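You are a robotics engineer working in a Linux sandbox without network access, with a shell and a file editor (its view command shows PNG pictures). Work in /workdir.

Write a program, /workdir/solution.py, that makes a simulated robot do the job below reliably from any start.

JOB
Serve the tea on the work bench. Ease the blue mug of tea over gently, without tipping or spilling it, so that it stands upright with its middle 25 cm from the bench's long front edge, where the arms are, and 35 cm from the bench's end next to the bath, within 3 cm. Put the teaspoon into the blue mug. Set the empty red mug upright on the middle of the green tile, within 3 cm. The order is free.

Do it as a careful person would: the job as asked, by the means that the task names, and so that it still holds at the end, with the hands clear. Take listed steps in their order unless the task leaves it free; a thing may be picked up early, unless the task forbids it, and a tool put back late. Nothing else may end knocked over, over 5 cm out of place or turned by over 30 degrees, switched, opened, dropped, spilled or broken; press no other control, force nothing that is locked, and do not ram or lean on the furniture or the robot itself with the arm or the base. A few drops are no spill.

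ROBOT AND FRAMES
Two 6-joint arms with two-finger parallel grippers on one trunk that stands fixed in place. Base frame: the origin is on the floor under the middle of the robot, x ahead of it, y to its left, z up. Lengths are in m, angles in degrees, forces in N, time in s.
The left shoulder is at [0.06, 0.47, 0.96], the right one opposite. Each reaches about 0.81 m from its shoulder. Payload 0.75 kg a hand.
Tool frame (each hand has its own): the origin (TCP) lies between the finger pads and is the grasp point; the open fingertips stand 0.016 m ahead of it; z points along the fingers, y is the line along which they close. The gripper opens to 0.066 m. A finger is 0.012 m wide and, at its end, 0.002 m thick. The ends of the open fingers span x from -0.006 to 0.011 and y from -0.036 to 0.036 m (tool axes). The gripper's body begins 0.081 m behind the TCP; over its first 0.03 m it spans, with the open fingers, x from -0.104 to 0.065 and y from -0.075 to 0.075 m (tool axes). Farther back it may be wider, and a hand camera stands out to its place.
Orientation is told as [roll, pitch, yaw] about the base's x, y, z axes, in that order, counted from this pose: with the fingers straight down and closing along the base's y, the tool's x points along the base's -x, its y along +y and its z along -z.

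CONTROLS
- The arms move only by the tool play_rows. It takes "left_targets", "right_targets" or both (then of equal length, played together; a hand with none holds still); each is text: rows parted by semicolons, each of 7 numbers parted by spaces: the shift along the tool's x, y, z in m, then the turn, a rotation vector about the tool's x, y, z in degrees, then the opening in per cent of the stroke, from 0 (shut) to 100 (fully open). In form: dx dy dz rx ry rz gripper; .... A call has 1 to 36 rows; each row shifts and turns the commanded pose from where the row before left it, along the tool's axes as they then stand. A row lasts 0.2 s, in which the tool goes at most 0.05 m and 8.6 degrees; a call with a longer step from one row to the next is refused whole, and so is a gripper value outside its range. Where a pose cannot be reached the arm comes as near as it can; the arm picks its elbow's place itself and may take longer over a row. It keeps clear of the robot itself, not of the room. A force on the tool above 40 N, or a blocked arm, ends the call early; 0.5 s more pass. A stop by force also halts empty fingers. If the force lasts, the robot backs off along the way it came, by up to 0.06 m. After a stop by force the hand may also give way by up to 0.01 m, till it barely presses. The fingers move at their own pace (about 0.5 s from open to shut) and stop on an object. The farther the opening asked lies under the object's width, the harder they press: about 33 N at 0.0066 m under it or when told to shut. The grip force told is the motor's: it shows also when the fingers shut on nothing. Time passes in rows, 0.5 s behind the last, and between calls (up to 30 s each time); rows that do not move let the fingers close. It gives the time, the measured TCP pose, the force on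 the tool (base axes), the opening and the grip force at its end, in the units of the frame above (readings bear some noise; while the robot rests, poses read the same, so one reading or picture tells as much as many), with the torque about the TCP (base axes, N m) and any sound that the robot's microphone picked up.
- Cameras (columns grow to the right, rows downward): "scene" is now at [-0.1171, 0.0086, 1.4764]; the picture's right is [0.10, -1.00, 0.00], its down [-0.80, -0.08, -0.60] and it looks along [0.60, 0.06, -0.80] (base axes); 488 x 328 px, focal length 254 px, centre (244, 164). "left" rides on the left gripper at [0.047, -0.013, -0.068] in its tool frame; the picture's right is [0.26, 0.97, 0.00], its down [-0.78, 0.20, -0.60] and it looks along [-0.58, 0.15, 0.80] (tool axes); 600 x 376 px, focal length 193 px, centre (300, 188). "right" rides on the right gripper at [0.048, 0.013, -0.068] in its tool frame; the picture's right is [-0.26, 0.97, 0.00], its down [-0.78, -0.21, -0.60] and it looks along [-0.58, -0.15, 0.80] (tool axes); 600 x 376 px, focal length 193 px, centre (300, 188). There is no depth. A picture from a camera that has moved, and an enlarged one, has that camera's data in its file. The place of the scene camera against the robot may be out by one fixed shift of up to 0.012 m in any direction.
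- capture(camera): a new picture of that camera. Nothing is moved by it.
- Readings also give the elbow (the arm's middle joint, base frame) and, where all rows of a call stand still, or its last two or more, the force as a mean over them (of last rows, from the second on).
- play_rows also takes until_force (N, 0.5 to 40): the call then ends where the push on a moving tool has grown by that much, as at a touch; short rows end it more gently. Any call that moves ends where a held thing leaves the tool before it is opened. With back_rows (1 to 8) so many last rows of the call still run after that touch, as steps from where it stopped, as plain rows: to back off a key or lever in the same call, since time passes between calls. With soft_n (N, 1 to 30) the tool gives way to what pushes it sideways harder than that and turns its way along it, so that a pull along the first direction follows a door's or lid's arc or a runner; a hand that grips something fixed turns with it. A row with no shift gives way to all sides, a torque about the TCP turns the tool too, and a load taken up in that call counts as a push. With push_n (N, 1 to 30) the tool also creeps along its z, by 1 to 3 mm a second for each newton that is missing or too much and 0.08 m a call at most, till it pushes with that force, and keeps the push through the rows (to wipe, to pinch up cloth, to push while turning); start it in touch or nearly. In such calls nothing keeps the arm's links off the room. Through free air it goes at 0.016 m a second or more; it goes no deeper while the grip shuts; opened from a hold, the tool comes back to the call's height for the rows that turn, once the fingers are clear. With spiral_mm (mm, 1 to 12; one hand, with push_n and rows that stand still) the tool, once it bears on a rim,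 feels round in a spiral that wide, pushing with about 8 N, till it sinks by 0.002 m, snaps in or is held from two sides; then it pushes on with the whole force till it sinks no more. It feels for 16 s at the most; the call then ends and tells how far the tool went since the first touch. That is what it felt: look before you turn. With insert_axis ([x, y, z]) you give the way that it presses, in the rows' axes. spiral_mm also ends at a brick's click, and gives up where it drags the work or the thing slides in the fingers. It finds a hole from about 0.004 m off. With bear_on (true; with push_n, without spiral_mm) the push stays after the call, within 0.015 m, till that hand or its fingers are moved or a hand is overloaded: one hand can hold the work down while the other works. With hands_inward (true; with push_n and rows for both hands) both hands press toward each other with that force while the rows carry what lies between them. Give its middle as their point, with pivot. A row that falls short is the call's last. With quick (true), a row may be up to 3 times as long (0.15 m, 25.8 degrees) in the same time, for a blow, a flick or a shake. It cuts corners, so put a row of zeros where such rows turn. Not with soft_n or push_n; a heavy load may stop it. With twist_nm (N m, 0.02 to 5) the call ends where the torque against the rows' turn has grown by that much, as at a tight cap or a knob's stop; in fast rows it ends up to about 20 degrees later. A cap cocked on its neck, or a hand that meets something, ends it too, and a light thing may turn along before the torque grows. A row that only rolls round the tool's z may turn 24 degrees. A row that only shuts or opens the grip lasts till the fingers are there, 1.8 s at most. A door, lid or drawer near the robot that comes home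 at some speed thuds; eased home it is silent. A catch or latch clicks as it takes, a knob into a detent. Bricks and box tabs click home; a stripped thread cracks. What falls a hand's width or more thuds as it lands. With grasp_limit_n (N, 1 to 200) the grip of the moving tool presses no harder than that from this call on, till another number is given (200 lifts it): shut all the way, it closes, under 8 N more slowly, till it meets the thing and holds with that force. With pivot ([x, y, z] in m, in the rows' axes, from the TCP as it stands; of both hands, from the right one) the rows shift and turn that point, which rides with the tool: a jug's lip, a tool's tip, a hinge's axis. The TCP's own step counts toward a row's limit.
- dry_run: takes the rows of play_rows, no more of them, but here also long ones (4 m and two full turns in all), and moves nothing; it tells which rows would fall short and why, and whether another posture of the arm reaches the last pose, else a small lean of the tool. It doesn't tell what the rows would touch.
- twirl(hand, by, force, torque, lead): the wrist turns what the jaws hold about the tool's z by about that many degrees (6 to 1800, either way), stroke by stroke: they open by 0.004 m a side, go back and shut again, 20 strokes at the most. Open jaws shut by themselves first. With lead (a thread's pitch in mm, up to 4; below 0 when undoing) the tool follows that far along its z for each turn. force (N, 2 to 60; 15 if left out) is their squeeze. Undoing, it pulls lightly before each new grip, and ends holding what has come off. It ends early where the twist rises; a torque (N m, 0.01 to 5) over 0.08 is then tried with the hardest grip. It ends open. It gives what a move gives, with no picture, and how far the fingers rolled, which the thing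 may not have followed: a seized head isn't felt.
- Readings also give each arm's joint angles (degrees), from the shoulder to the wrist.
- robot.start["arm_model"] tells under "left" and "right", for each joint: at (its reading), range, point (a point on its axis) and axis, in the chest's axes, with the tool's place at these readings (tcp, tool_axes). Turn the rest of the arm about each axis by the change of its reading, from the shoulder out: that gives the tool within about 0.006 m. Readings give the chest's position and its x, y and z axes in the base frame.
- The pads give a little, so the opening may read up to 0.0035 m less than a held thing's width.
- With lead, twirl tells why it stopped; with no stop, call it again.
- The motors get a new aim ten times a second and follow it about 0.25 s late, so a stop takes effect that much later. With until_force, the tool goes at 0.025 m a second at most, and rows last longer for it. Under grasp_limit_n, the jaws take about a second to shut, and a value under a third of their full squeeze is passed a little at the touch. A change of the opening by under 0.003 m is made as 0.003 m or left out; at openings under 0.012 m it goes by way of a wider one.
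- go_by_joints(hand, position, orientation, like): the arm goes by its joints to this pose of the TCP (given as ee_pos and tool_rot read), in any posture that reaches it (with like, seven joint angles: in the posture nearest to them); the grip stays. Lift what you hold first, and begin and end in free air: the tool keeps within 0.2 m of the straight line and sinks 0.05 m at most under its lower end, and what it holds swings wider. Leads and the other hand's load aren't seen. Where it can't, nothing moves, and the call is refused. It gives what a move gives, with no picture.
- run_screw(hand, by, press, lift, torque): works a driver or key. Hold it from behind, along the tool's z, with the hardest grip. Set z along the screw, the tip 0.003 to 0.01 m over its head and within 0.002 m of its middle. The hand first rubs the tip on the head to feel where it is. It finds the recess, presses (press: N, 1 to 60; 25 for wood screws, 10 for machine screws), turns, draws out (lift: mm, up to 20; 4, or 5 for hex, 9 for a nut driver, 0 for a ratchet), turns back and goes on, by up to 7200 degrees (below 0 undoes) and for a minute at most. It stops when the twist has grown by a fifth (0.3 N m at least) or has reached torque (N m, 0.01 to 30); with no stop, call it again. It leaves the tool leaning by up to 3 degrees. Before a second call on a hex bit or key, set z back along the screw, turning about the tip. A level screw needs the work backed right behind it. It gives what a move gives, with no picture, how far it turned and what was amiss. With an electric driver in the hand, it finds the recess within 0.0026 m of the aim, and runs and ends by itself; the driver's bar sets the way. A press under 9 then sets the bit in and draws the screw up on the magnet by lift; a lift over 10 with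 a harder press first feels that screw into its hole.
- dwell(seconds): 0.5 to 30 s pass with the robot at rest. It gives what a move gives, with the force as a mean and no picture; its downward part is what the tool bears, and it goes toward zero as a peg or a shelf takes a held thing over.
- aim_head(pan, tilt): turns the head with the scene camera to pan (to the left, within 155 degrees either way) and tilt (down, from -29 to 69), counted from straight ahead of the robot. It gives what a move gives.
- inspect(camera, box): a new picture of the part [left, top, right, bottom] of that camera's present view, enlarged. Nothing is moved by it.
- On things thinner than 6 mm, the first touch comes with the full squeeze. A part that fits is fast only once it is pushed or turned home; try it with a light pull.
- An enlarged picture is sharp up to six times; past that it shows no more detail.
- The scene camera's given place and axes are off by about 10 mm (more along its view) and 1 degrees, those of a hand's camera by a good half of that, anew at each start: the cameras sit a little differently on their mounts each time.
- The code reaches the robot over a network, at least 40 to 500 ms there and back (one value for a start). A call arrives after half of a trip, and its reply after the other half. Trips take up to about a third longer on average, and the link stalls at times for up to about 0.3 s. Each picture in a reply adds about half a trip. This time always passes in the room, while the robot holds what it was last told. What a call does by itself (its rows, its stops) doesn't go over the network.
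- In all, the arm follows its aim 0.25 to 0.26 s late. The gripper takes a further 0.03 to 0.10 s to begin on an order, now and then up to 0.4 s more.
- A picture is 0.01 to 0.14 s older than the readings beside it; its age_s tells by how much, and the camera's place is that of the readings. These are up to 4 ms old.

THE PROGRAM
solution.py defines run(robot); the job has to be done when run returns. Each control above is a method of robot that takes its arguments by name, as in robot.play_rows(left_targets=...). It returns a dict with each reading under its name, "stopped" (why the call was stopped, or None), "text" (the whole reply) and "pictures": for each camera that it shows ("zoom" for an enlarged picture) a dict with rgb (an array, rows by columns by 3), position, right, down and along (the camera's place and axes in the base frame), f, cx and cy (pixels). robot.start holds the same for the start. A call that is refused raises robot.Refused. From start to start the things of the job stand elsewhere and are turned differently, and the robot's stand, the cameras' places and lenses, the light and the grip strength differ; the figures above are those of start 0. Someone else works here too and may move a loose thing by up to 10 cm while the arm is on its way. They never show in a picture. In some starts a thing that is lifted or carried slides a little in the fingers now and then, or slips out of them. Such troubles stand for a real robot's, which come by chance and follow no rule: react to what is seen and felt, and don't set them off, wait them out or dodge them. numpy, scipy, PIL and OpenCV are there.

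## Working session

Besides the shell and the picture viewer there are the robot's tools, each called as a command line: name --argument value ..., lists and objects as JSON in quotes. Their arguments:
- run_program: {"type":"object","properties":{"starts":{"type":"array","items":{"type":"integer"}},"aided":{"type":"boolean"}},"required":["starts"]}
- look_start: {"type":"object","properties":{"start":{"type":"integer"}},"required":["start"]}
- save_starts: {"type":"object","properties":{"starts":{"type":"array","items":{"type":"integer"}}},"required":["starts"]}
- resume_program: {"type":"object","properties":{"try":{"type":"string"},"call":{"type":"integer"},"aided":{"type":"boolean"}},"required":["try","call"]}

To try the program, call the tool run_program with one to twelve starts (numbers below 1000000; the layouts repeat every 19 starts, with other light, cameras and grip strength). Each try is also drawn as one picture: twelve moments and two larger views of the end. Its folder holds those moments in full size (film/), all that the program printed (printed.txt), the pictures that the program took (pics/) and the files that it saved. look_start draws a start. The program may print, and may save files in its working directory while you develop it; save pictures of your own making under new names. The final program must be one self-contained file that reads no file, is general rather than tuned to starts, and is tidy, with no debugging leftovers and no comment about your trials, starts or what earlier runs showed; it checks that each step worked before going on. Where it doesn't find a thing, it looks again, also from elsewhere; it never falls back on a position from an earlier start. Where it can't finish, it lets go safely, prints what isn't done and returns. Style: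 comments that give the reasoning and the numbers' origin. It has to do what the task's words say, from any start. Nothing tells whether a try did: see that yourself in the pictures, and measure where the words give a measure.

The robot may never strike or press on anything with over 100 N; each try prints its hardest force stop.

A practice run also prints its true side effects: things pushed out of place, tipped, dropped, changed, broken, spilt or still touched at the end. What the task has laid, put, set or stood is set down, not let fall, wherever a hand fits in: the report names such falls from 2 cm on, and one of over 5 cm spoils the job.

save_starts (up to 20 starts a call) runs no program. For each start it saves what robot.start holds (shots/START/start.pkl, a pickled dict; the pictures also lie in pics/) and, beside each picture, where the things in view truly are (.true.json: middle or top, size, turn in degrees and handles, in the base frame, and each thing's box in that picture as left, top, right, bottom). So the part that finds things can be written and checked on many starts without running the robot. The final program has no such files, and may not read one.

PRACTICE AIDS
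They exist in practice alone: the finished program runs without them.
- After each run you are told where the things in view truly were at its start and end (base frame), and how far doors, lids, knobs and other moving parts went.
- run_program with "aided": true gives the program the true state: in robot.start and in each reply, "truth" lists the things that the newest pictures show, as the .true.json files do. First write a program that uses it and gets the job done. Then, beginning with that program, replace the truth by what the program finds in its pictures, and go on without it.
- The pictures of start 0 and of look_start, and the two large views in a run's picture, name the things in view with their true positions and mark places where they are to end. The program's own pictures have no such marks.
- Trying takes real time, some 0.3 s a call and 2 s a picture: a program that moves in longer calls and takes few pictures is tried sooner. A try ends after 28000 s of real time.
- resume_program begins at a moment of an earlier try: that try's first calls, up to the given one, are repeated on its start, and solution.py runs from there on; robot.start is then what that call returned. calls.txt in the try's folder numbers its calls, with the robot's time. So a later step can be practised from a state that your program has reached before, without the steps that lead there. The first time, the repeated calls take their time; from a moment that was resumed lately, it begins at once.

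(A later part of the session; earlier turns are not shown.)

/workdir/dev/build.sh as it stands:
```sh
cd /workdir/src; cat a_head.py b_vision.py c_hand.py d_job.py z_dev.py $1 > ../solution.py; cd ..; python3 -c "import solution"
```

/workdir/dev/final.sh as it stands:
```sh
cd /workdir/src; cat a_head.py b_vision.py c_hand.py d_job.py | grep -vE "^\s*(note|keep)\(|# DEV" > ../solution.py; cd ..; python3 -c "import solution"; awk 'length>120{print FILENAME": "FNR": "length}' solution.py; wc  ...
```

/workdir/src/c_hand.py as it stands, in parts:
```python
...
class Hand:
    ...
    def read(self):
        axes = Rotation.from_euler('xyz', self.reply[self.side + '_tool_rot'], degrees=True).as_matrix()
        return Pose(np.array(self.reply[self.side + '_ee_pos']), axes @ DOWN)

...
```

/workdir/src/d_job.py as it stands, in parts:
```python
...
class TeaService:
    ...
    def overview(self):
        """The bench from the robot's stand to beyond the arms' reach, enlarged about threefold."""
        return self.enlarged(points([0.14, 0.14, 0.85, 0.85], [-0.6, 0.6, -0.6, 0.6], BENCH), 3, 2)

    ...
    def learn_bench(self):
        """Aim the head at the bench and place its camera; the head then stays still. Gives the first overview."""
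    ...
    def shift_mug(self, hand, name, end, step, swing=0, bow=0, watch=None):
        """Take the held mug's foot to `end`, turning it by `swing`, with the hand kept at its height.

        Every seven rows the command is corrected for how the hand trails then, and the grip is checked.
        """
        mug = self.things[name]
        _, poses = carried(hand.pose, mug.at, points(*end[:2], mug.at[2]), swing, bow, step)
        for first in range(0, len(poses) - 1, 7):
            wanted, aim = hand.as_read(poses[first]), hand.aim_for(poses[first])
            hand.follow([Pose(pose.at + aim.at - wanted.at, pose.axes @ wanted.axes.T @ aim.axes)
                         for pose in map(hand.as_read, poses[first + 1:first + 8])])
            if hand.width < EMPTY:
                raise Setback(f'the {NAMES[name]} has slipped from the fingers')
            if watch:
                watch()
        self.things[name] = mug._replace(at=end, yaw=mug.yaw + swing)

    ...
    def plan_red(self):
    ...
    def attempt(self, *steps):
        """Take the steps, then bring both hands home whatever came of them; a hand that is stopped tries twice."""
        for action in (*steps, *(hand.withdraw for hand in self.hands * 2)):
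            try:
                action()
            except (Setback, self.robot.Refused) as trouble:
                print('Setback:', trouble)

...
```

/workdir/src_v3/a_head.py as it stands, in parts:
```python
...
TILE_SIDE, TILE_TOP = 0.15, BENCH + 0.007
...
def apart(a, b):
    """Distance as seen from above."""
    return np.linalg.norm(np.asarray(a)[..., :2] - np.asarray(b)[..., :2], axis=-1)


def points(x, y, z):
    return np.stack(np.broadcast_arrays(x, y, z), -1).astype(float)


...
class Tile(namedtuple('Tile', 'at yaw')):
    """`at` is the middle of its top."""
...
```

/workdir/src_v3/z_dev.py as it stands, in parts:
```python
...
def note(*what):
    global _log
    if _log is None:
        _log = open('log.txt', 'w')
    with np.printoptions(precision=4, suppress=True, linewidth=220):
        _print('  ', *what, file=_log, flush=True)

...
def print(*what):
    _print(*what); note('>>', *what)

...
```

run_program --starts '[3,10,5,8,14,17]' --aided true

```text
start 3: the program ran to its end; ended at 102 s after 83 calls; force stops 0; side effects: none; picture: runs/024_start3/film.png
truly, at the start (base frame, m): mug middle [0.416, 0.029, 0.907], turned 180.0 degrees; work bench top [0.64, 0.37, 0.86], turned 180.0 degrees; teaspoon middle [0.434, -0.295, 0.867], turned -112.0 degrees; mug middle [0.383, 0.194, 0.907], turned 180.0 degrees; wall tile middle [0.53, 0.198, 0.863], turned 179.0 degrees; roller wheel middle [0.535, -0.33, 0.881], turned to 0.0 degrees (shut 0.0, open 360.0)
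truly, at the end (base frame, m): mug middle [0.416, 0.029, 0.907], turned 180.0 degrees; work bench top [0.64, 0.37, 0.86], turned 180.0 degrees; teaspoon middle [0.434, -0.295, 0.867], turned -112.0 degrees; mug middle [0.525, 0.193, 0.914], turned -168.0 degrees; wall tile middle [0.53, 0.198, 0.863], turned 179.0 degrees; roller wheel middle [0.535, -0.33, 0.881], turned to 0.0 degrees (shut 0.0, open 360.0); levelling wedge middle [0.61, 0.495, 0.868], turned 180.0 degrees
truly, parts that move: roller wheel turns from 0 (shut) to 360 (open) degrees: 0 at the start, 0 to 0 on the way, 0 at the end; stud finder button slides from 0 (shut) to 3 (open) mm: -0 at the start, -0 to -0 on the way, -0 at the end; sealant gun trigger turns from 0 (shut) to 19 (open) degrees: -0 at the start, -0 to -0 on the way, -0 at the end
Setback: the red mug has slipped from the fingers
The tea is served.

start 10: the program ran to its end; ended at 142 s after 136 calls; force stops 0; side effects: none; picture: runs/024_start10/film.png
truly, at the start (base frame, m): mug middle [0.451, 0.118, 0.907], turned 180.0 degrees; work bench top [0.69, 0.37, 0.86], turned 180.0 degrees; teaspoon middle [0.396, -0.353, 0.867], turned -25.0 degrees; mug middle [0.38, 0.344, 0.907], turned 180.0 degrees; wall tile middle [0.62, 0.2, 0.863], turned 180.0 degrees
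truly, at the end (base frame, m): mug middle [0.451, 0.118, 0.907], turned 180.0 degrees; work bench top [0.69, 0.37, 0.86], turned 180.0 degrees; teaspoon middle [0.396, -0.353, 0.867], turned -25.0 degrees; mug middle [0.601, 0.214, 0.914], turned -180.0 degrees; wall tile middle [0.62, 0.2, 0.863], turned 180.0 degrees; roller wheel middle [0.585, -0.33, 0.881], turned to 0.0 degrees (shut 0.0, open 360.0)
truly, parts that move: roller wheel turns from 0 (shut) to 360 (open) degrees: 0 at the start, 0 to 0 on the way, 0 at the end; stud finder button slides from 0 (shut) to 3 (open) mm: -0 at the start, -0 to -0 on the way, -0 at the end; damp meter button slides from 0 (shut) to 3 (open) mm: -0 at the start, -0 to -0 on the way, -0 at the end; sealant gun trigger turns from 0 (shut) to 19 (open) degrees: -0 at the start, -0 to -0 on the way, -0 at the end; board screw 2 slides from 0 (shut) to 20 (open) mm: 0 at the start, 0 to 0 on the way, 0 at the end; board screw 4 slides from 0 (shut) to 20 (open) mm: 0 at the start, 0 to 0 on the way, 0 at the end; board screw 3 slides from 0 (shut) to 20 (open) mm: 0 at the start, 0 to 0 on the way, 0 at the end
Setback: the red mug is not where it was
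Setback: the red mug has slipped from the fingers
Setback: the red mug has slipped in the fingers
Setback: the red mug has slipped in the fingers
The tea is served.

start 5: the program ran to its end; ended at 65 s after 57 calls; force stops 0; side effects: none; picture: runs/024_start5/film.png
truly, at the start (base frame, m): mug middle [0.451, 0.101, 0.907], turned 180.0 degrees; work bench top [0.59, 0.42, 0.86], turned 180.0 degrees; teaspoon middle [0.456, -0.175, 0.867], turned 10.0 degrees; mug middle [0.356, 0.202, 0.907], turned 180.0 degrees; wall tile middle [0.52, 0.25, 0.863], turned 180.0 degrees; roller wheel middle [0.485, -0.28, 0.881], turned to 0.0 degrees (shut 0.0, open 360.0)
truly, at the end (base frame, m): mug middle [0.451, 0.101, 0.907], turned 180.0 degrees; work bench top [0.59, 0.42, 0.86], turned 180.0 degrees; teaspoon middle [0.456, -0.175, 0.867], turned 10.0 degrees; mug middle [0.516, 0.247, 0.914], turned -165.0 degrees; wall tile middle [0.52, 0.25, 0.863], turned 180.0 degrees; levelling wedge middle [0.56, 0.545, 0.868], turned 180.0 degrees; roller wheel middle [0.485, -0.28, 0.881], turned to 0.0 degrees (shut 0.0, open 360.0); carpenter's pencil middle [0.58, 0.59, 0.863], turned 180.0 degrees; stud finder middle [0.55, 0.69, 0.874], turned -90.0 degrees
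truly, parts that move: roller wheel turns from 0 (shut) to 360 (open) degrees: 0 at the start, 0 to 0 on the way, 0 at the end; stud finder button slides from 0 (shut) to 3 (open) mm: -0 at the start, -0 to -0 on the way, -0 at the end; board screw 4 slides from 0 (shut) to 20 (open) mm: 0 at the start, 0 to 0 on the way, 0 at the end; sealant gun trigger turns from 0 (shut) to 19 (open) degrees: -0 at the start, -0 to -0 on the way, -0 at the end; board screw 3 slides from 0 (shut) to 20 (open) mm: 0 at the start, 0 to 0 on the way, 0 at the end
The tea is served.

start 8: the program ran to its end; ended at 152 s after 117 calls; force stops 0; side effects: none; picture: runs/024_start8/film.png
truly, at the start (base frame, m): mug middle [0.404, 0.0, 0.907], turned 180.0 degrees; work bench top [0.59, 0.32, 0.86], turned 180.0 degrees; teaspoon middle [0.288, -0.203, 0.867], turned 132.0 degrees; mug middle [0.348, 0.33, 0.907], turned 180.0 degrees; wall tile middle [0.426, 0.166, 0.863], turned 109.0 degrees; thread tape middle [0.64, 0.08, 0.868], turned 180.0 degrees; roller wheel middle [0.485, -0.38, 0.881], turned to 0.0 degrees (shut 0.0, open 360.0)
truly, at the end (base frame, m): mug middle [0.404, 0.0, 0.907], turned 180.0 degrees; work bench top [0.59, 0.32, 0.86], turned 180.0 degrees; teaspoon middle [0.288, -0.203, 0.867], turned 132.0 degrees; mug middle [0.419, 0.165, 0.914], turned 176.0 degrees; wall tile middle [0.426, 0.166, 0.863], turned 109.0 degrees; roller wheel middle [0.485, -0.38, 0.881], turned to 0.0 degrees (shut 0.0, open 360.0); levelling wedge middle [0.56, 0.445, 0.868], turned 180.0 degrees; stud finder middle [0.55, 0.59, 0.874], turned -90.0 degrees; carpenter's pencil middle [0.58, 0.49, 0.863], turned 180.0 degrees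; damp meter middle [0.546, 0.69, 0.874], turned -90.0 degrees; seam roller middle [0.571, -0.392, 0.875], turned 180.0 degrees
truly, parts that move: roller wheel turns from 0 (shut) to 360 (open) degrees: 0 at the start, 0 to 0 on the way, 0 at the end; stud finder button slides from 0 (shut) to 3 (open) mm: -0 at the start, -0 to -0 on the way, -0 at the end; damp meter button slides from 0 (shut) to 3 (open) mm: -0 at the start, -0 to -0 on the way, -0 at the end; sealant gun trigger turns from 0 (shut) to 19 (open) degrees: -0 at the start, -0 to -0 on the way, -0 at the end; board screw 2 slides from 0 (shut) to 20 (open) mm: 0 at the start, 0 to 0 on the way, 0 at the end; board screw 3 slides from 0 (shut) to 20 (open) mm: 0 at the start, 0 to 0 on the way, 0 at the end; board screw 4 slides from 0 (shut) to 20 (open) mm: 0 at the start, 0 to 0 on the way, 0 at the end
Setback: the red mug has slipped in the fingers
Setback: the red mug has slipped from the fingers
The tea is served.

start 14: the program ran to its end; ended at 76 s after 62 calls; force stops 0; side effects: none; picture: runs/024_start14/film.png
truly, at the start (base frame, m): mug middle [0.376, 0.053, 0.907], turned 180.0 degrees; work bench top [0.59, 0.37, 0.86], turned 180.0 degrees; teaspoon middle [0.298, -0.228, 0.867], turned 158.0 degrees; mug middle [0.337, 0.386, 0.907], turned 180.0 degrees; wall tile middle [0.52, 0.2, 0.863], turned 180.0 degrees; roller wheel middle [0.485, -0.33, 0.881], turned to 0.0 degrees (shut 0.0, open 360.0); thread tape middle [0.64, 0.13, 0.868], turned 180.0 degrees
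truly, at the end (base frame, m): mug middle [0.376, 0.053, 0.907], turned 180.0 degrees; work bench top [0.59, 0.37, 0.86], turned 180.0 degrees; teaspoon middle [0.298, -0.228, 0.867], turned 158.0 degrees; mug middle [0.507, 0.196, 0.914], turned 173.0 degrees; wall tile middle [0.52, 0.2, 0.863], turned 180.0 degrees; roller wheel middle [0.485, -0.33, 0.881], turned to 0.0 degrees (shut 0.0, open 360.0); levelling wedge middle [0.56, 0.495, 0.868], turned 180.0 degrees; carpenter's pencil middle [0.58, 0.54, 0.863], turned 180.0 degrees; stud finder middle [0.55, 0.64, 0.874], turned -90.0 degrees
truly, parts that move: roller wheel turns from 0 (shut) to 360 (open) degrees: 0 at the start, 0 to 0 on the way, 0 at the end; stud finder button slides from 0 (shut) to 3 (open) mm: -0 at the start, -0 to -0 on the way, -0 at the end; damp meter button slides from 0 (shut) to 3 (open) mm: -0 at the start, -0 to -0 on the way, -0 at the end; sealant gun trigger turns from 0 (shut) to 19 (open) degrees: -0 at the start, -0 to -0 on the way, -0 at the end; board screw 2 slides from 0 (shut) to 20 (open) mm: 0 at the start, 0 to 0 on the way, 0 at the end; board screw 3 slides from 0 (shut) to 20 (open) mm: 0 at the start, 0 to 0 on the way, 0 at the end; board screw 4 slides from 0 (shut) to 20 (open) mm: 0 at the start, 0 to 0 on the way, 0 at the end
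Setback: the red mug has slipped in the fingers
The tea is served.

start 17: the program ran to its end; ended at 94 s after 82 calls; force stops 0; side effects: none; picture: runs/024_start17/film.png
truly, at the start (base frame, m): mug middle [0.425, 0.013, 0.907], turned 180.0 degrees; work bench top [0.64, 0.37, 0.86], turned -180.0 degrees; teaspoon middle [0.395, -0.111, 0.867], turned 76.0 degrees; mug middle [0.391, 0.312, 0.907], turned 180.0 degrees; wall tile middle [0.514, 0.159, 0.863], turned -172.0 degrees; roller wheel middle [0.535, -0.33, 0.881], turned to 0.0 degrees (shut 0.0, open 360.0)
truly, at the end (base frame, m): mug middle [0.425, 0.013, 0.907], turned 180.0 degrees; work bench top [0.64, 0.37, 0.86], turned -180.0 degrees; teaspoon middle [0.395, -0.111, 0.867], turned 76.0 degrees; mug middle [0.503, 0.156, 0.914], turned -162.0 degrees; wall tile middle [0.514, 0.159, 0.863], turned -172.0 degrees; roller wheel middle [0.535, -0.33, 0.881], turned to 0.0 degrees (shut 0.0, open 360.0); levelling wedge middle [0.61, 0.495, 0.868], turned -180.0 degrees
truly, parts that move: roller wheel turns from 0 (shut) to 360 (open) degrees: 0 at the start, 0 to 0 on the way, 0 at the end; stud finder button slides from 0 (shut) to 3 (open) mm: -0 at the start, -0 to -0 on the way, -0 at the end; sealant gun trigger turns from 0 (shut) to 19 (open) degrees: -0 at the start, -0 to -0 on the way, -0 at the end; board screw 3 slides from 0 (shut) to 20 (open) mm: 0 at the start, 0 to 0 on the way, 0 at the end; board screw 4 slides from 0 (shut) to 20 (open) mm: 0 at the start, 0 to 0 on the way, 0 at the end
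Setback: the red mug has slipped from the fingers
Setback: the red mug has slipped in the fingers
The tea is served.
```

```bash
cd /workdir; for r in runs/024_start*; do echo == $r; python3 - $r <<'EOF'
import sys,re
L=open(sys.argv[1]+'/log.txt').read().split('\n'); last=None; row=[]
for l in L:
    m=re.search(r'TRUE mug \(([\d.-]+), ([\d.-]+), ([\d.]+)\) \S+ (\d+)',l)
    if m and float(m[2])>.13: last=(float(m[3])-.0475-.039*int(m[4])/57,int(m[4]))
    if 'score' in l and ' held ' in l: sc=l.split()[-1][:3]
    if 'held height' in l:
        h=l.split()[-1]; row.append('%s/%.0f(%d°,%s)'%('None' if h=='None' else '%.0f'%(1000*float(h)-860),1000*last[0]-860,last[1],sc))
    if 'INJECT red' in l: row.append('INJ')
    if 'Setback' in l or 'STATE' in l: print(' '.join(row),l[:70], last and last[1]); row=[]
EOF
done
```

```text
== runs/024_start10
    STATE ['red'] red 0.280 blue 0.263 0
    >> Setback: the red mug is not where it was 0
    STATE ['red'] red 0.254 blue 0.263 0
31/29(2°,305) 35/32(3°,316) 38/34(3°,327) 29/27(2°,331) 31/29(2°,333) INJ    >> Setback: the red mug has slipped from the fingers 2
    STATE ['red'] red 0.172 blue 0.263 0
32/31(1°,325) 43/41(2°,320) 38/36(2°,318) 32/31(1°,324) INJ 8/7(1°,317)    >> Setback: the red mug has slipped in the fingers 1
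    STATE ['red'] red 0.073 blue 0.263 0
25/22(1°,343) 18/15(6°,272) 8/8(0°,290)    >> Setback: the red mug has slipped in the fingers 0
    STATE [] red 0.023 blue 0.263 0
== runs/024_start14
    STATE ['red'] red 0.261 blue 0.192 0
31/30(2°,264) 35/32(3°,262) 36/33(3°,256) 31/29(2°,257) 32/31(2°,262) 31/29(2°,280) 32/29(2°,280) 34/31(2°,281) 32/30(2°,288) 33/31(2°,296) INJ 17/6(0°,220) 5/8(0°,233)    >> Setback: the red mug has slipped in the fingers 0
    STATE [] red 0.014 blue 0.192 0
== runs/024_start17
    STATE ['red'] red 0.197 blue 0.156 0
33/32(1°,378) INJ    >> Setback: the red mug has slipped from the fingers 1
    STATE ['red'] red 0.190 blue 0.156 0
31/29(2°,401) 40/35(3°,396) 36/32(3°,398) 30/28(2°,411) 30/29(2°,409) 31/29(2°,425) 29/28(2°,427) INJ 9/8(0°,327)    >> Setback: the red mug has slipped in the fingers 0
    STATE [] red 0.011 blue 0.156 0
== runs/024_start3
    STATE ['red'] red 0.147 blue 0.176 0
29/29(1°,401) 38/36(2°,399) INJ    >> Setback: the red mug has slipped from the fingers 2
    STATE ['red'] red 0.135 blue 0.176 0
INJ 29/29(2°,403) 38/37(3°,408) 36/35(2°,397) 29/28(2°,408) 29/27(2°,415) 30/28(2°,412) 30/28(2°,408)    STATE [] red 0.015 blue 0.176 0
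== runs/024_start5
    STATE ['red'] red 0.169 blue 0.181 0
INJ 29/28(2°,287) 38/33(3°,271) 36/34(2°,283) 30/27(2°,281) 27/25(2°,284) 28/26(2°,286) 29/27(2°,284) 29/27(2°,286) 29/27(2°,280)    STATE [] red 0.016 blue 0.181 0
== runs/024_start8
    STATE ['red'] red 0.183 blue 0.182 0
29/30(3°,386) 37/37(3°,382) 31/32(3°,385) 31/30(2°,391) 31/30(3°,405) INJ 7/6(0°,316)    >> Setback: the red mug has slipped in the fingers 0
    STATE ['red'] red 0.056 blue 0.182 0
30/31(1°,422) INJ    >> Setback: the red mug has slipped from the fingers 1
    STATE ['red'] red 0.053 blue 0.182 0
31/32(2°,421) 51/44(4°,388) 30/28(2°,418) 32/31(2°,436)    STATE [] red 0.012 blue 0.182 0
```

```bash
cd /workdir; python3 - <<'EOF'
s=open('src/d_job.py').read()
s=s.replace("""        Every seven rows the command is corrected for how the hand trails then, and the grip is checked.
""","""        Every seven rows the command is corrected for how the hand trails then, and the hold is checked: by the
        fingers' opening, and by `watch` if that is given.
""")
open('src/d_job.py','w').write(s)
EOF
sh dev/final.sh; python3 -m pyflakes solution.py 2>/dev/null; grep -n -i "start\b\|starts\|trial\|debug\|note(\|keep(\|truth" solution.py; sed -n '/^def polish/,/^def tile_outline/p' solution.py; sed -n '/    def set_red/,/# -- the blue mug/p' solution.py
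```

```text
 1386  9328 71623 solution.py
583:        off shifts the patches by up to 60 mm; the later rounds start closer.
687:        self.reply = robot.start
690:        self.camera = View(robot.start['pictures'][side])       # kept in the tool frame
947:def carried(grasp, start, end, swing, bow=0, step=1):
949:    feet, shares = path(start, end, bow, step)
951:    return feet, [Pose(foot + t @ (grasp.at - start), t @ grasp.axes) for foot, t in zip(feet, turns)]
def polish(score, guess, steps):
    """The parameters near a guess at which a score is highest, and that score."""
    options = dict(initial_simplex=guess + np.r_[np.zeros((1, len(steps))), np.diag(steps)], xatol=1e-4, fatol=1e-4)
    fit = minimize(lambda x: -score(x), guess, method='Nelder-Mead', options=options)
    return fit.x, -fit.fun


# ------------------------------------------------------------------ finding the mugs and the tile

def mug_axes(stance):
    """A stance is five numbers: the middle of a mug's foot, and its lean about the base's x and y."""
    return Rotation.from_rotvec(points(stance[..., 3], stance[..., 4], 0), degrees=True).as_matrix()


def mug_outline(view, stance):
    """The border of the mug's coloured wall: near half of the foot, near half of the rim and both sides."""
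    foot, axes = stance[..., None, :3], mug_axes(stance)
    eye = (view.position - foot) @ axes
    facing = np.degrees(np.arctan2(eye[..., 1], eye[..., 0]))
    half = np.degrees(np.arccos(np.minimum(MUG_RADIUS / apart(eye, 0 * eye), 1)))
    arc, side, one = np.linspace(-0.9, 0.9, 20), np.linspace(0.008, 0.09, 12), np.ones(12)
    angle = facing + half * np.r_[arc, arc, one, -one]
    radius = np.repeat([MUG_RADIUS - 0.0015, MUG_RADIUS], [20, 44])          # the foot's edge is rounded
    height = np.r_[np.repeat([0.001, MUG_HEIGHT - 0.001], 20), side, side]
    where = heading(angle) * radius[:, None] + UP * height[:, None]
    along = (heading(angle + 90) * np.repeat([1, -1, 0], [20, 20, 24])[:, None]
             + UP * np.repeat([0, 1, -1], [40, 12, 12])[:, None])
    return view.edges(foot + where @ axes.swapaxes(-1, -2), along @ axes.swapaxes(-1, -2))


def handle_bearing(view, inside, foot):
    """The bearing at which the most of a handle shows beyond the mug's wall, and how well it shows.

    A bearing at which the handle would show and does not counts against itself, so a handle that is nowhere to
    be seen is taken to be in line with the mug.
    """
    angles = np.arange(0, 360, 2.0)
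    where = foot + heading(angles)[:, None] * HANDLE[:, :1] + UP * HANDLE[:, 1:]
    ring = foot + heading(angles) * MUG_RADIUS
    hull = cv2.convexHull(view.pixels(np.r_[ring, ring + UP * MUG_HEIGHT]).astype(np.int32))
    beyond = 1 - cv2.dilate(cv2.fillConvexPoly(np.zeros_like(inside), hull, 1), np.ones((5, 5)))
    score = mapped(view, (inside - 0.3) * beyond, where).mean(1)
    score = gaussian_filter1d(score, 2, mode='wrap') + 0.1 * gaussian_filter1d(score, 15, mode='wrap')
    return wrap(angles[score.argmax()]), score.max()


def resting(feet, tile):
    """The stances of a mug at these places: upright on the bench or on the tile, or leaning off the tile's edge."""
    gap = tile.gap(feet)
    slope = np.where((gap > 0) & (gap < MUG_RADIUS), (TILE_TOP - BENCH) / (MUG_RADIUS + gap), 0)
    away_x, away_y = ((tile.gap(feet + 0.001 * axis) - gap) / 0.001 for axis in np.eye(3)[:2])
    height = np.where(gap > 0, BENCH + slope * MUG_RADIUS, TILE_TOP)
    return np.c_[feet[:, :2], height, np.degrees(-slope * away_y), np.degrees(slope * away_x)]


def find_mug(view, colour, low, high, tile, least):
    """The standing mug of that colour between two corners, if at least the share `least` of its outline shows.

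    The red mug may lean after a slip. It is taken by its rim, so it is given by the place under the rim's middle.
    """
    inside = view.colour(colour)
    # Seen from above, the red glaze mirrors the tile and loses its colour; then it shows by where the green ends.
    body = inside - view.colour('green') if colour == 'red' else inside

    def match(stances):
        px, out = mug_outline(view, stances)
        millimetre = view.f / np.linalg.norm(stances[:, :3] - view.position, axis=1)[:, None, None] / 1000
        return np.minimum(contrast(body, px, out * millimetre, (2, 4, 7)), 1).mean(1)

    # Only places whose near wall would have some of the colour are worth matching.
    feet = bench_grid(low, high, 0.005).reshape(-1, 3)
    wall = feet + MUG_RADIUS * heading(bearing((view.position - feet).T)) + 0.07 * UP
    feet = feet[mapped(view, cv2.dilate(inside, np.ones((25, 25))), wall) > 0.5]
    if not len(feet):
        return None
    stances = resting(feet, tile) if tile else np.c_[feet, 0 * feet[:, :2]]
    stance, _ = fit_outlines([(body, partial(mug_outline, view))], stances[match(stances).argmax()],
                             [0.05, 0.05, 0.001, 1, 1], (10, 6, 4, 3))
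    at = stance[:3] + (MUG_HEIGHT if colour == 'red' else 0) * mug_axes(stance)[:, 2] * [1, 1, 0]
    return Mug(at, *handle_bearing(view, inside, at)) if match(stance[None])[0] > least else None


def held_height(view, pinch, foot):
    """The height of the held red mug's lowest point, or None. Unless the mug has slipped, its foot is at `foot`.

    It can swing about the pinch, and slide by the 30 mm that the fingers reach into it. Of all that the hand's
    camera sees of it, the rim shows best: a pink ring around a grey one, of which some 300 pixels are in sight.
    """
    pink, ring = cv2.GaussianBlur(view.colour('pink'), (0, 0), 2), heading(np.arange(0, 360, 6))

    def circle(slip, radius, height):
        from_pinch = foot - pinch + slip[..., None, :3] + radius * ring + height * UP
        return pinch + from_pinch @ mug_axes(slip).swapaxes(-1, -2)

    def in_sight(slip):
        on = view.pixels(circle(slip, MUG_RADIUS - 0.0005, MUG_HEIGHT - 0.001))
        off = view.pixels(circle(slip, MUG_RADIUS - 0.005, MUG_HEIGHT))
        return ((sample(pink, on, 0) - sample(pink, off, 0)) * apart(on, np.roll(on, 1, -2))).sum(-1)

    leans = np.arange(-24, 25, 4)
    slips = np.array(list(itertools.product([0], [0], np.arange(-0.03, 0.011, 0.003), leans, leans)))
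    slip, length = polish(in_sight, slips[in_sight(slips).argmax()], [0.002, 0.002, 0.002, 2, 2])
    return circle(slip, MUG_RADIUS, 0)[:, 2].min() if length > 120 else None


def tile_outline(view, middle, yaw):
    def set_red(self, plan):
        plan = self.inspect_mug('red', plan, self.plan_red)
        hand = plan.hand
        grasp = self.approach(hand, 'red', plan.grasp, 0.07, 100)
        hand.move(grasp.backed(0.045), opening=RIM_OPENING)     # the fingertips are 15 mm over the rim
        hand.settle(grasp.backed(0.045), 0.005, 1)
        self.confirm(hand, 'red', SLACK)
        hand.move(grasp, 0.006)
        hand.settle(grasp)
        hand.grip(0)
        if not 0.002 < hand.width < 0.012:                      # the wall is 4 mm thick
            raise Setback('the red mug is not in the fingers')
        to_foot = self.things['red'].at - hand.pose.at
        foot_in_hand, above_foot = to_foot @ hand.pose.axes, -to_foot[2]

        def watch():
            """The fingers can close again on a mug that has slipped down, and would then drag it into the tile."""
            nonlocal above_foot
            at, axes = hand.pose
            height = held_height(hand.glance(), at, at + axes @ foot_in_hand)
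            if height is not None:
                above_foot = at[2] - height
            if height is None or height < TILE_TOP + 0.004:
                raise Setback('the red mug has slipped in the fingers')

        # Seven rows of 5 mm between two looks are too short a way to tip a dragged mug over.
        carry = partial(self.shift_mug, hand, 'red', step=0.005, watch=watch)
        try:
            lifted = hand.at_height(BENCH + CARRY + above_foot)
            hand.move(lifted, 0.005)
            hand.settle(lifted, 0.003)
            watch()
            carry(plan.end, swing=plan.swing, bow=plan.bow)
            self.follow_tile(hand, carry)
        finally:
            if hand.width > EMPTY:      # whatever went wrong, the mug is set down: on the tile, or else the bench
                hand.touch_down(TILE_TOP + above_foot, TILE_TOP - BENCH + 0.01)
        hand.grip(RIM_OPENING, rows=5)

    def follow_tile(self, hand, carry):
        """The tile is loose too: if it was moved meanwhile, take the held mug along."""
        tile, foot = self.things['tile'], self.things['red'].at
        shift = (self.find('tile', self.close_up(tile.at, 0.19), tile.at) or tile).at - tile.at
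        gap = mug_room(path(foot, foot + shift, 0, 0.02)[0], self.others('red', 'tile', 'spoon'))
        if np.linalg.norm(shift) > FIRST_SLACK and gap > 0.01 and hand.reaches([hand.pose.shifted(shift)]):
            carry(foot + shift)

    # -- the blue mug: slid by its handle, never lifted
```

```bash
cd /workdir; grep -h "PLAN red" runs/01[3-8]*/log.txt runs/024*/log.txt | sed 's/\[ */[/' | awk '{print $3,$5,$6}' | sort | uniq -c; cat > dev/geom_test.py <<'EOF'

# dev: carry the red mug to and fro with other grasps
_cheapest, _want = cheapest, [None]
def cheapest(plans):
    w = _want[0]
    return _cheapest([p for p in plans if p.hand.side == w[0] and p.grasp.args[1] == w[1] and p.grasp.args[2] == w[2]])
def _serve(self):
    self.attempt()
    view = self.learn_bench()
    home = None
    self.follow_tile = lambda hand, carry: None
    for _want[0] in [('left', -1, 15), ('right', 1, 35), ('left', -1, 35), ('right', -1, 35), ('left', 1, 35), ('right', 1, 25), ('right', -1, 25)]:
        self.attempt(partial(self.survey, view))
        red, tile = self.things['red'], self.things['tile']
        if home is None: home = red.at
        real = tile
        target = points(*(home[:2] + ([-0.0, -0.04] if apart(red.at, home) < .02 else 0)), TILE_TOP)
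        def planner():
            self.things['tile'] = Tile(target, 0)
            try: return TeaService.plan_red(self)
            finally: self.things['tile'] = real
        self.plan_red = planner
        plan = self.plan_red()
        note('WANT', _want[0], bool(plan))
        if plan:
            self.attempt(partial(self.set_red, plan))
            view = self.overview()
    return []
TeaService.serve = _serve
EOF
sh dev/build.sh ../dev/geom_test.py
```

```text
      7 left -1. 15.
      1 left -1. 25.
     43 left 1. 15.
     12 left 1. 25.
```

run_program --starts '[12,10]' --aided true

```text
start 12: the program ran to its end; ended at 165 s after 137 calls; force stops 0; side effects: none; picture: runs/025_start12/film.png
truly, at the start (base frame, m): mug middle [0.444, -0.002, 0.907], turned 180.0 degrees; work bench top [0.59, 0.37, 0.86], turned -180.0 degrees; teaspoon middle [0.356, -0.269, 0.867], turned 5.0 degrees; mug middle [0.352, 0.139, 0.907], turned 180.0 degrees; wall tile middle [0.52, 0.2, 0.863], turned -180.0 degrees; roller wheel middle [0.485, -0.33, 0.881], turned to 0.0 degrees (shut 0.0, open 360.0)
truly, at the end (base frame, m): mug middle [0.444, -0.002, 0.907], turned 180.0 degrees; work bench top [0.59, 0.37, 0.86], turned -180.0 degrees; teaspoon middle [0.356, -0.269, 0.867], turned 5.0 degrees; mug middle [0.367, 0.135, 0.907], turned -167.0 degrees; wall tile middle [0.52, 0.2, 0.863], turned -180.0 degrees; roller wheel middle [0.485, -0.33, 0.881], turned to 0.0 degrees (shut 0.0, open 360.0); levelling wedge middle [0.56, 0.495, 0.868], turned -180.0 degrees; carpenter's pencil middle [0.58, 0.54, 0.863], turned -180.0 degrees; stud finder middle [0.55, 0.64, 0.874], turned -90.0 degrees
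truly, parts that move: roller wheel turns from 0 (shut) to 360 (open) degrees: 0 at the start, 0 to 0 on the way, 0 at the end; stud finder button slides from 0 (shut) to 3 (open) mm: -0 at the start, -0 to -0 on the way, -0 at the end; damp meter button slides from 0 (shut) to 3 (open) mm: -0 at the start, -0 to -0 on the way, -0 at the end
Setback: the red mug is not where it was
The tea is served.

start 10: the program ran to its end; ended at 128 s after 114 calls; force stops 0; side effects: none; picture: runs/025_start10/film.png
truly, at the start (base frame, m): mug middle [0.451, 0.118, 0.907], turned 180.0 degrees; work bench top [0.69, 0.37, 0.86], turned 180.0 degrees; teaspoon middle [0.396, -0.353, 0.867], turned -25.0 degrees; mug middle [0.38, 0.344, 0.907], turned 180.0 degrees; wall tile middle [0.62, 0.2, 0.863], turned 180.0 degrees
truly, at the end (base frame, m): mug middle [0.451, 0.118, 0.907], turned 180.0 degrees; work bench top [0.69, 0.37, 0.86], turned 180.0 degrees; teaspoon middle [0.396, -0.353, 0.867], turned -25.0 degrees; mug middle [0.399, 0.301, 0.907], turned -180.0 degrees; wall tile middle [0.62, 0.2, 0.863], turned 180.0 degrees; roller wheel middle [0.585, -0.33, 0.881], turned to 0.0 degrees (shut 0.0, open 360.0)
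truly, parts that move: roller wheel turns from 0 (shut) to 360 (open) degrees: 0 at the start, 0 to 0 on the way, 0 at the end; stud finder button slides from 0 (shut) to 3 (open) mm: -0 at the start, -0 to -0 on the way, -0 at the end; damp meter button slides from 0 (shut) to 3 (open) mm: -0 at the start, -0 to -0 on the way, -0 at the end
The tea is served.
```

```bash
cd /workdir; cat > dev/held.py <<'EOF'
import sys,re
for r in sys.argv[1:]:
    print('==',r)
    L=open(r+'/log.txt').read().split('\n'); last=None; row=[]
    for l in L:
        m=re.search(r'TRUE mug \(([\d.-]+), ([\d.-]+), ([\d.]+)\) \S+ (\d+)',l)
        if m and (float(m[2])>.13 or float(m[3])>.91): last=(float(m[3])-.0475-.039*int(m[4])/57,int(m[4]))
        if 'score' in l and ' held ' in l: sc=l.split()[-1][:3]
        if 'held height' in l:
            h=l.split()[-1]; row.append('%s/%.0f(%d°,%s)'%('None' if h=='None' else '%.0f'%(1000*float(h)-860),1000*last[0]-860,last[1],sc))
        if 'Setback' in l or 'WANT' in l: print(' '.join(row),'\n' if row else '',l[:70]); row=[]
    print(' '.join(row))
EOF
python3 dev/held.py runs/025*
```

```text
== runs/025_start10
     WANT ('left', -1, 15) True
34/31(1°,265) 47/40(2°,256) 33/31(1°,255) 
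    WANT ('right', 1, 35) False
     WANT ('left', -1, 35) True
39/29(2°,258) 43/33(3°,245) 39/29(2°,266) 41/29(3°,272) 
    WANT ('right', -1, 35) False
     WANT ('left', 1, 35) True
34/30(4°,281) 44/37(5°,280) 40/32(5°,268) 
    WANT ('right', 1, 25) False
     WANT ('right', -1, 25) False

== runs/025_start12
     WANT ('left', -1, 15) True
     >> Setback: the red mug is not where it was
     WANT ('right', 1, 35) False
     WANT ('left', -1, 35) True
37/26(3°,240) 37/31(4°,228) 37/26(3°,252) 35/26(3°,264) 37/26(3°,267) 
    WANT ('right', -1, 35) True
14/7(2°,357) 12/5(2°,336) 15/8(2°,346) 
    WANT ('left', 1, 35) True
34/34(0°,288) 37/38(1°,293) 36/35(1°,303) 
    WANT ('right', 1, 25) False
     WANT ('right', -1, 25) False
```

```bash
cd /workdir; awk '/WANT \(.left., -1, 35/,/WANT \(.left., 1, 35/' runs/025_start12/log.txt | grep -v "pic \|grain\|mount\|tile\|blue\|spoon" | cut -c1-150
```

```text
   WANT ('left', -1, 35) True
   left t 29.4 9 rows aim [0.2813 0.1516 1.071 ] lag [-1.  7.  2.] [-0.1 -0.1 -0.3] F [-6.3, 10.3, -5.6] w 0.066 
   left true [0.2812 0.1421 1.072 ] offset [  0.6 -16.2  -1. ] twist [-1.7 -0.7 -1.6]
   red mug [ 0.3249  0.0702  0.8598 -0.3336  0.2479] score 0.63 handle -180 0.60
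   PLAN red left [-31.3899  -1.      35.    ] gap 0.063 [0.3828 0.1318 0.867 ] 9.084065062035364 0
   left t 32.4 6 rows aim [0.2748 0.0741 1.051 ] lag [-0.  2.  8.] [ 0.5 -0.5 -0.5] F [-0.1, -1.5, 6.4] w 0.066 
   left true [0.2734 0.0608 1.0587] offset [ -1.2 -15.    0.1] twist [-0.8 -0.5 -1.6]
   left t 34.7 4 rows aim [0.2695 0.0756 1.0038] lag [0. 0. 9.] [ 0.3 -0.6 -0.6] F [0.9, -0.3, 5.7] w 0.066 
   left true [0.2682 0.0615 1.0119] offset [ -1.6 -14.3  -0.5] twist [-0.8 -0.3 -1.7]
   red mug [ 0.3262  0.0716  0.8596 -0.0983  0.121 ] score 0.67 handle -178 0.10
   left t 36.7 2 rows aim [0.2778 0.0729 0.9908] lag [-2. -0.  8.] [ 0.5 -0.6 -0.4] F [-0.8, -0.6, 6.2] w 0.066 
   left true [0.2747 0.0581 0.9978] offset [ -1.1 -14.5  -0.6] twist [-0.8 -0.3 -1.6]
   red mug [0.3262 0.0716 0.8597 0.0555 0.019 ] score 0.67 handle -178 0.09
   left t 39.2 2 rows aim [0.2917 0.0659 0.9716] lag [-1.  1.  6.] [ 0.3 -0.6 -0.2] F [-2.9, 3.3, 3.8] w 0.0281 
   left true [0.2889 0.0525 0.9778] offset [ -1.4 -14.3  -0.2] twist [-0.8 -0.3 -1.6]
   red mug [ 0.3261  0.0717  0.8604  0.0681 -0.4937] score 0.60 handle -4 -0.00
   left t 42.2 8 rows aim [0.3135 0.0512 0.9355] lag [-3.  2.  3.] [ 0.  -0.3  0.2] F [-6.6, 11.6, 1.2] w 0.0281 
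   left t 43.3 1 rows aim [0.3149 0.0496 0.9385] lag [-2.  2.  3.] [ 0.  -0.3  0.1] F [-6.4, 11.0, 0.1] w 0.0281 
   left t 45.1 3 rows aim [0.3149 0.0496 0.9385] lag [-1.  2.  3.] [ 0.1 -0.1 -0.4] F [-4.9, 10.8, -0.2] w 0.0069 
   left t 46.2 2 rows aim [0.3149 0.0496 0.9385] lag [-1.  1.  3.] [ 0.1 -0.1 -0.4] F [-4.3, 10.7, -0.3] w 0.0069 
   left t 48.2 7 rows aim [0.3149 0.0496 0.9701] lag [ -2.   3. -20.] [-1.1  1.8  0.3] F [0.2, -1.1, -12.0] w 0.0059 
   left t 49.6 4 rows aim [0.3157 0.0484 0.9926] lag [ -1.   1. -21.] [-1.3  2.3  0.5] F [2.0, -2.8, -12.3] w 0.0059 
   TRUE mug (0.308, 0.078, 0.936) 177.0 3 [0.885, 0.987]
   held [  0.001    0.0011   0.0081   4.6963 -24.6034] score 240.01
   held height 0.8974743388769288
   left t 52.0 7 rows aim [0.3263 0.0582 0.9926] lag [ -1.  -3. -16.] [-0.7  1.6  0.5] F [6.5, -17.5, -4.8] w 0.0059 
   TRUE mug (0.318, 0.083, 0.941) 178.0 4 [0.889, 0.992]
   held [ -0.0007  -0.0001   0.0061   0.6636 -17.1128] score 228.23
   held height 0.8968538149438925
   left t 54.3 7 rows aim [0.3511 0.085  0.9876] lag [ -2.  -1. -16.] [-0.8  1.8  0.4] F [8.7, -16.4, -3.5] w 0.0059 
   TRUE mug (0.34, 0.112, 0.936) -178.0 3 [0.885, 0.987]
   held [ -0.0015   0.0017   0.0092   6.893  -22.4804] score 252.87
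   held height 0.8973814433955344
   left t 56.6 7 rows aim [0.3745 0.1041 0.9877] lag [ -3.  -2. -16.] [-0.6  1.8 -0. ] F [7.8, -15.3, -3.8] w 0.0059 
   TRUE mug (0.362, 0.129, 0.936) -175.0 3 [0.885, 0.987]
   held [ -0.0018   0.002    0.0068   6.9475 -18.3625] score 264.18
   held height 0.8947749362767781
   left t 58.5 5 rows aim [0.3804 0.1104 0.9874] lag [ -2.  -1. -16.] [-0.5  1.9  0.3] F [9.5, -15.5, -3.4] w 0.0059 
   TRUE mug (0.368, 0.136, 0.936) -175.0 3 [0.885, 0.987]
   held [ -0.0005   0.002    0.0073   9.6007 -22.3385] score 267.50
   held height 0.897140345079563
   left t 61.0 8 rows aim [0.3804 0.1104 0.9643] lag [-2. -0. -3.] [ 0.3  0.6 -0.5] F [3.3, -5.2, 1.2] w 0.0059 
   left t 63.1 7 rows aim [0.3804 0.1104 0.9451] lag [-2. -1.  4.] [ 0.6 -0.2 -0.7] F [-0.4, -1.5, 4.4] w 0.0059 
   left t 65.8 25 rows aim [0.3804 0.1104 0.9202] lag [-1. -1. 26.] [ 0.5 -0.4 -0.5] F [-3.0, 4.2, -3.6] w 0.0059 stopped in row 10 (left hand): the f
   left t 68.3 5 rows aim [0.3804 0.1104 0.9441] lag [-2. -1.  2.] [-0.   0.1 -0.2] F [-1.0, 0.9, -1.0] w 0.0281 
   left t 69.3 2 rows aim [0.3804 0.1104 0.9441] lag [-2. -1.  2.] [-0.   0.1 -0.2] F [-1.5, 1.6, -0.9] w 0.0281 
   left t 71.2 6 rows aim [0.3431 0.1244 0.9981] lag [ 2. -3. -5.] [-0.8  1.   0.6] F [8.5, -12.4, -1.7] w 0.0281 
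   left t 72.3 2 rows aim [0.3449 0.1219 1.0502] lag [  1.  -2. -10.] [-1.4  1.4  0.7] F [2.2, -1.6, -7.3] w 0.0281 
   left t 74.9 10 rows aim [0.28 0.5  1.16] lag [-1. -3.  4.] [0.  0.  0.5] F [-5.8, -0.5, -10.2] w 0.066 
   TRUE mug (0.372, 0.134, 0.907) -170.0 0 [0.86, 0.955]
   red mug [ 0.3937  0.1277  0.8596 -0.2399 -0.4698] score 0.76 handle -164 -0.01
   WANT ('right', -1, 35) True
   right t 80.6 15 rows aim [0.3492 0.0495 1.05  ] lag [ 0. -2.  2.] [0.2 0.2 0.4] F [-10.0, -19.3, -7.8] w 0.066 
   right true [0.3524 0.0369 1.054 ] offset [  2.9 -11.    2.2] twist [ 2.6  4.7 -2.5]
   red mug [ 0.3931  0.1294  0.8597  0.3424 -0.4521] score 0.70 handle -170 0.58
   PLAN red right [35.9737 -1.     35.    ] gap 0.010 [0.3828 0.0919 0.867 ] -0.19935465423083087 0
   right t 83.1 4 rows aim [0.3734 0.0709 1.0478] lag [-0. -1.  3.] [-0.4 -0.  -0.2] F [-11.2, -26.0, -9.0] w 0.066 
   right true [0.3781 0.0568 1.0487] offset [  5.  -13.3  -1.9] twist [ 2.9  4.6 -2.4]
   right t 85.3 3 rows aim [0.3733 0.0869 1.0104] lag [ 0. -0.  6.] [-0.1 -0.2  0.2] F [3.8, 6.4, 6.4] w 0.066 
   right true [0.3785 0.0729 1.012 ] offset [  4.7 -13.9  -4.5] twist [ 2.9  4.8 -2.7]
   red mug [0.3899 0.1284 0.8597 0.0841 0.8467] score 0.40 handle -170 0.12
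   right t 87.1 1 rows aim [0.3789 0.0913 0.9976] lag [-2. -1.  3.] [0.  0.4 0.3] F [-10.8, -23.4, -4.1] w 0.066 
   right true [0.3817 0.0768 0.998 ] offset [  5.2 -13.7  -2.5] twist [ 2.9  4.8 -2.7]
   red mug [0.3912 0.1283 0.8597 0.0212 0.5038] score 0.48 handle -172 0.13
   right t 89.0 2 rows aim [0.3935 0.1002 0.9781] lag [-2. -1.  3.] [0.1 0.3 0.3] F [-11.7, -24.3, -3.5] w 0.0281 
   right true [0.3971 0.0857 0.9786] offset [  6.1 -13.8  -2.4] twist [ 3.   4.8 -2.7]
   red mug [ 0.3922  0.1272  0.861   0.2668 -0.2323] score 0.38 handle -170 0.08
   right t 92.3 8 rows aim [0.4136 0.1152 0.9412] lag [-1.  1.  2.] [-0.1 -0.2  0. ] F [-13.9, -28.0, -3.7] w 0.0281 
   right t 93.8 3 rows aim [0.4136 0.1152 0.9412] lag [-1.  2.  2.] [-0.1 -0.1  0.1] F [-10.9, -20.7, -0.3] w 0.0073 
   right t 94.8 2 rows aim [0.4136 0.1152 0.9412] lag [-1.  2.  2.] [-0.1 -0.1  0.1] F [-9.6, -18.2, -0.5] w 0.0073 
   right t 96.9 7 rows aim [0.4136 0.1152 0.9722] lag [-2.  1. -4.] [ 0.1  0.6 -0.4] F [-12.2, -26.4, -7.3] w 0.0073 
   right t 97.9 2 rows aim [0.4138 0.1163 0.9785] lag [ -1.   1. -10.] [ 0.3  1.2 -0.5] F [3.0, 8.5, 0.5] w 0.0073 
   right t 99.0 2 rows aim [0.4129 0.1161 0.9847] lag [ -0.   1. -31.] [ 0.8  2.9 -1.2] F [-0.5, -0.3, -7.8] w 0.0073 
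   TRUE mug (0.372, 0.133, 0.916) -170.0 2 [0.867, 0.965]
   held [-0.0002 -0.0009  0.0096  9.9761 -6.7185] score 357.88
   held height 0.8738273260794395
   right t 101.3 7 rows aim [0.4072 0.0941 0.9847] lag [ -2.   1. -33.] [ 0.7  3.  -1.3] F [16.7, 34.3, -0.4] w 0.0073 
   TRUE mug (0.366, 0.111, 0.914) -171.0 2 [0.865, 0.963]
   held [ 0.0004 -0.0004  0.0106  8.0645 -8.1239] score 336.97
   held height 0.8720188019926409
   right t 103.3 5 rows aim [0.4052 0.0804 0.9865] lag [ -1.   2. -32.] [ 0.7  3.  -1.3] F [14.7, 31.5, -1.2] w 0.0073 
   TRUE mug (0.365, 0.098, 0.917) -171.0 2 [0.868, 0.966]
   held [-0.     -0.0013  0.0101  9.3444 -7.2204] score 346.25
   held height 0.8749703478935976
   right t 104.4 1 rows aim [0.4052 0.0804 0.9855] lag [ -1.   1. -31.] [ 0.7  3.  -1.3] F [14.9, 31.1, -1.2] w 0.0073 
   right t 105.6 3 rows aim [0.4052 0.0804 0.9786] lag [ -1.   1. -30.] [ 0.7  2.9 -1.2] F [13.8, 29.4, -2.0] w 0.0073 
   right t 107.0 19 rows aim [0.4052 0.0804 0.9598] lag [ -1.   1. -11.] [ 0.7  2.8 -1.1] F [-3.0, -5.6, -2.3] w 0.0073 stopped in row 4 (right hand):
   right t 108.9 5 rows aim [0.4052 0.0804 0.9598] lag [ -0.   1. -11.] [ 0.1 -0.1 -0.1] F [-2.2, -5.1, -2.0] w 0.0281 
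   right t 109.9 2 rows aim [0.4052 0.0804 0.9598] lag [ -0.   1. -11.] [ 0.1 -0.1 -0.1] F [-2.9, -5.4, -1.1] w 0.0281 
   right t 111.6 5 rows aim [0.3749 0.0602 1.0027] lag [  1.   3. -26.] [ 0.3  0.8 -0.3] F [11.3, 22.2, 0.2] w 0.0281 
   right t 112.7 2 rows aim [0.3761 0.0628 1.0524] lag [ -0.   0. -15.] [ 0.1  0.1 -0. ] F [-6.0, -13.5, -6.2] w 0.0281 
   right t 116.4 15 rows aim [ 0.28 -0.5   1.16] lag [ -2.  -2. -16.] [-1.4 -0.1 -0.1] F [-6.3, 0.9, -9.2] w 0.066 
   TRUE mug (0.365, 0.097, 0.907) -171.0 0 [0.86, 0.955]
   red mug [ 0.3874  0.0907  0.8595 -0.1294 -0.5306] score 0.77 handle -166 -0.01
   WANT ('left', 1, 35) True
```

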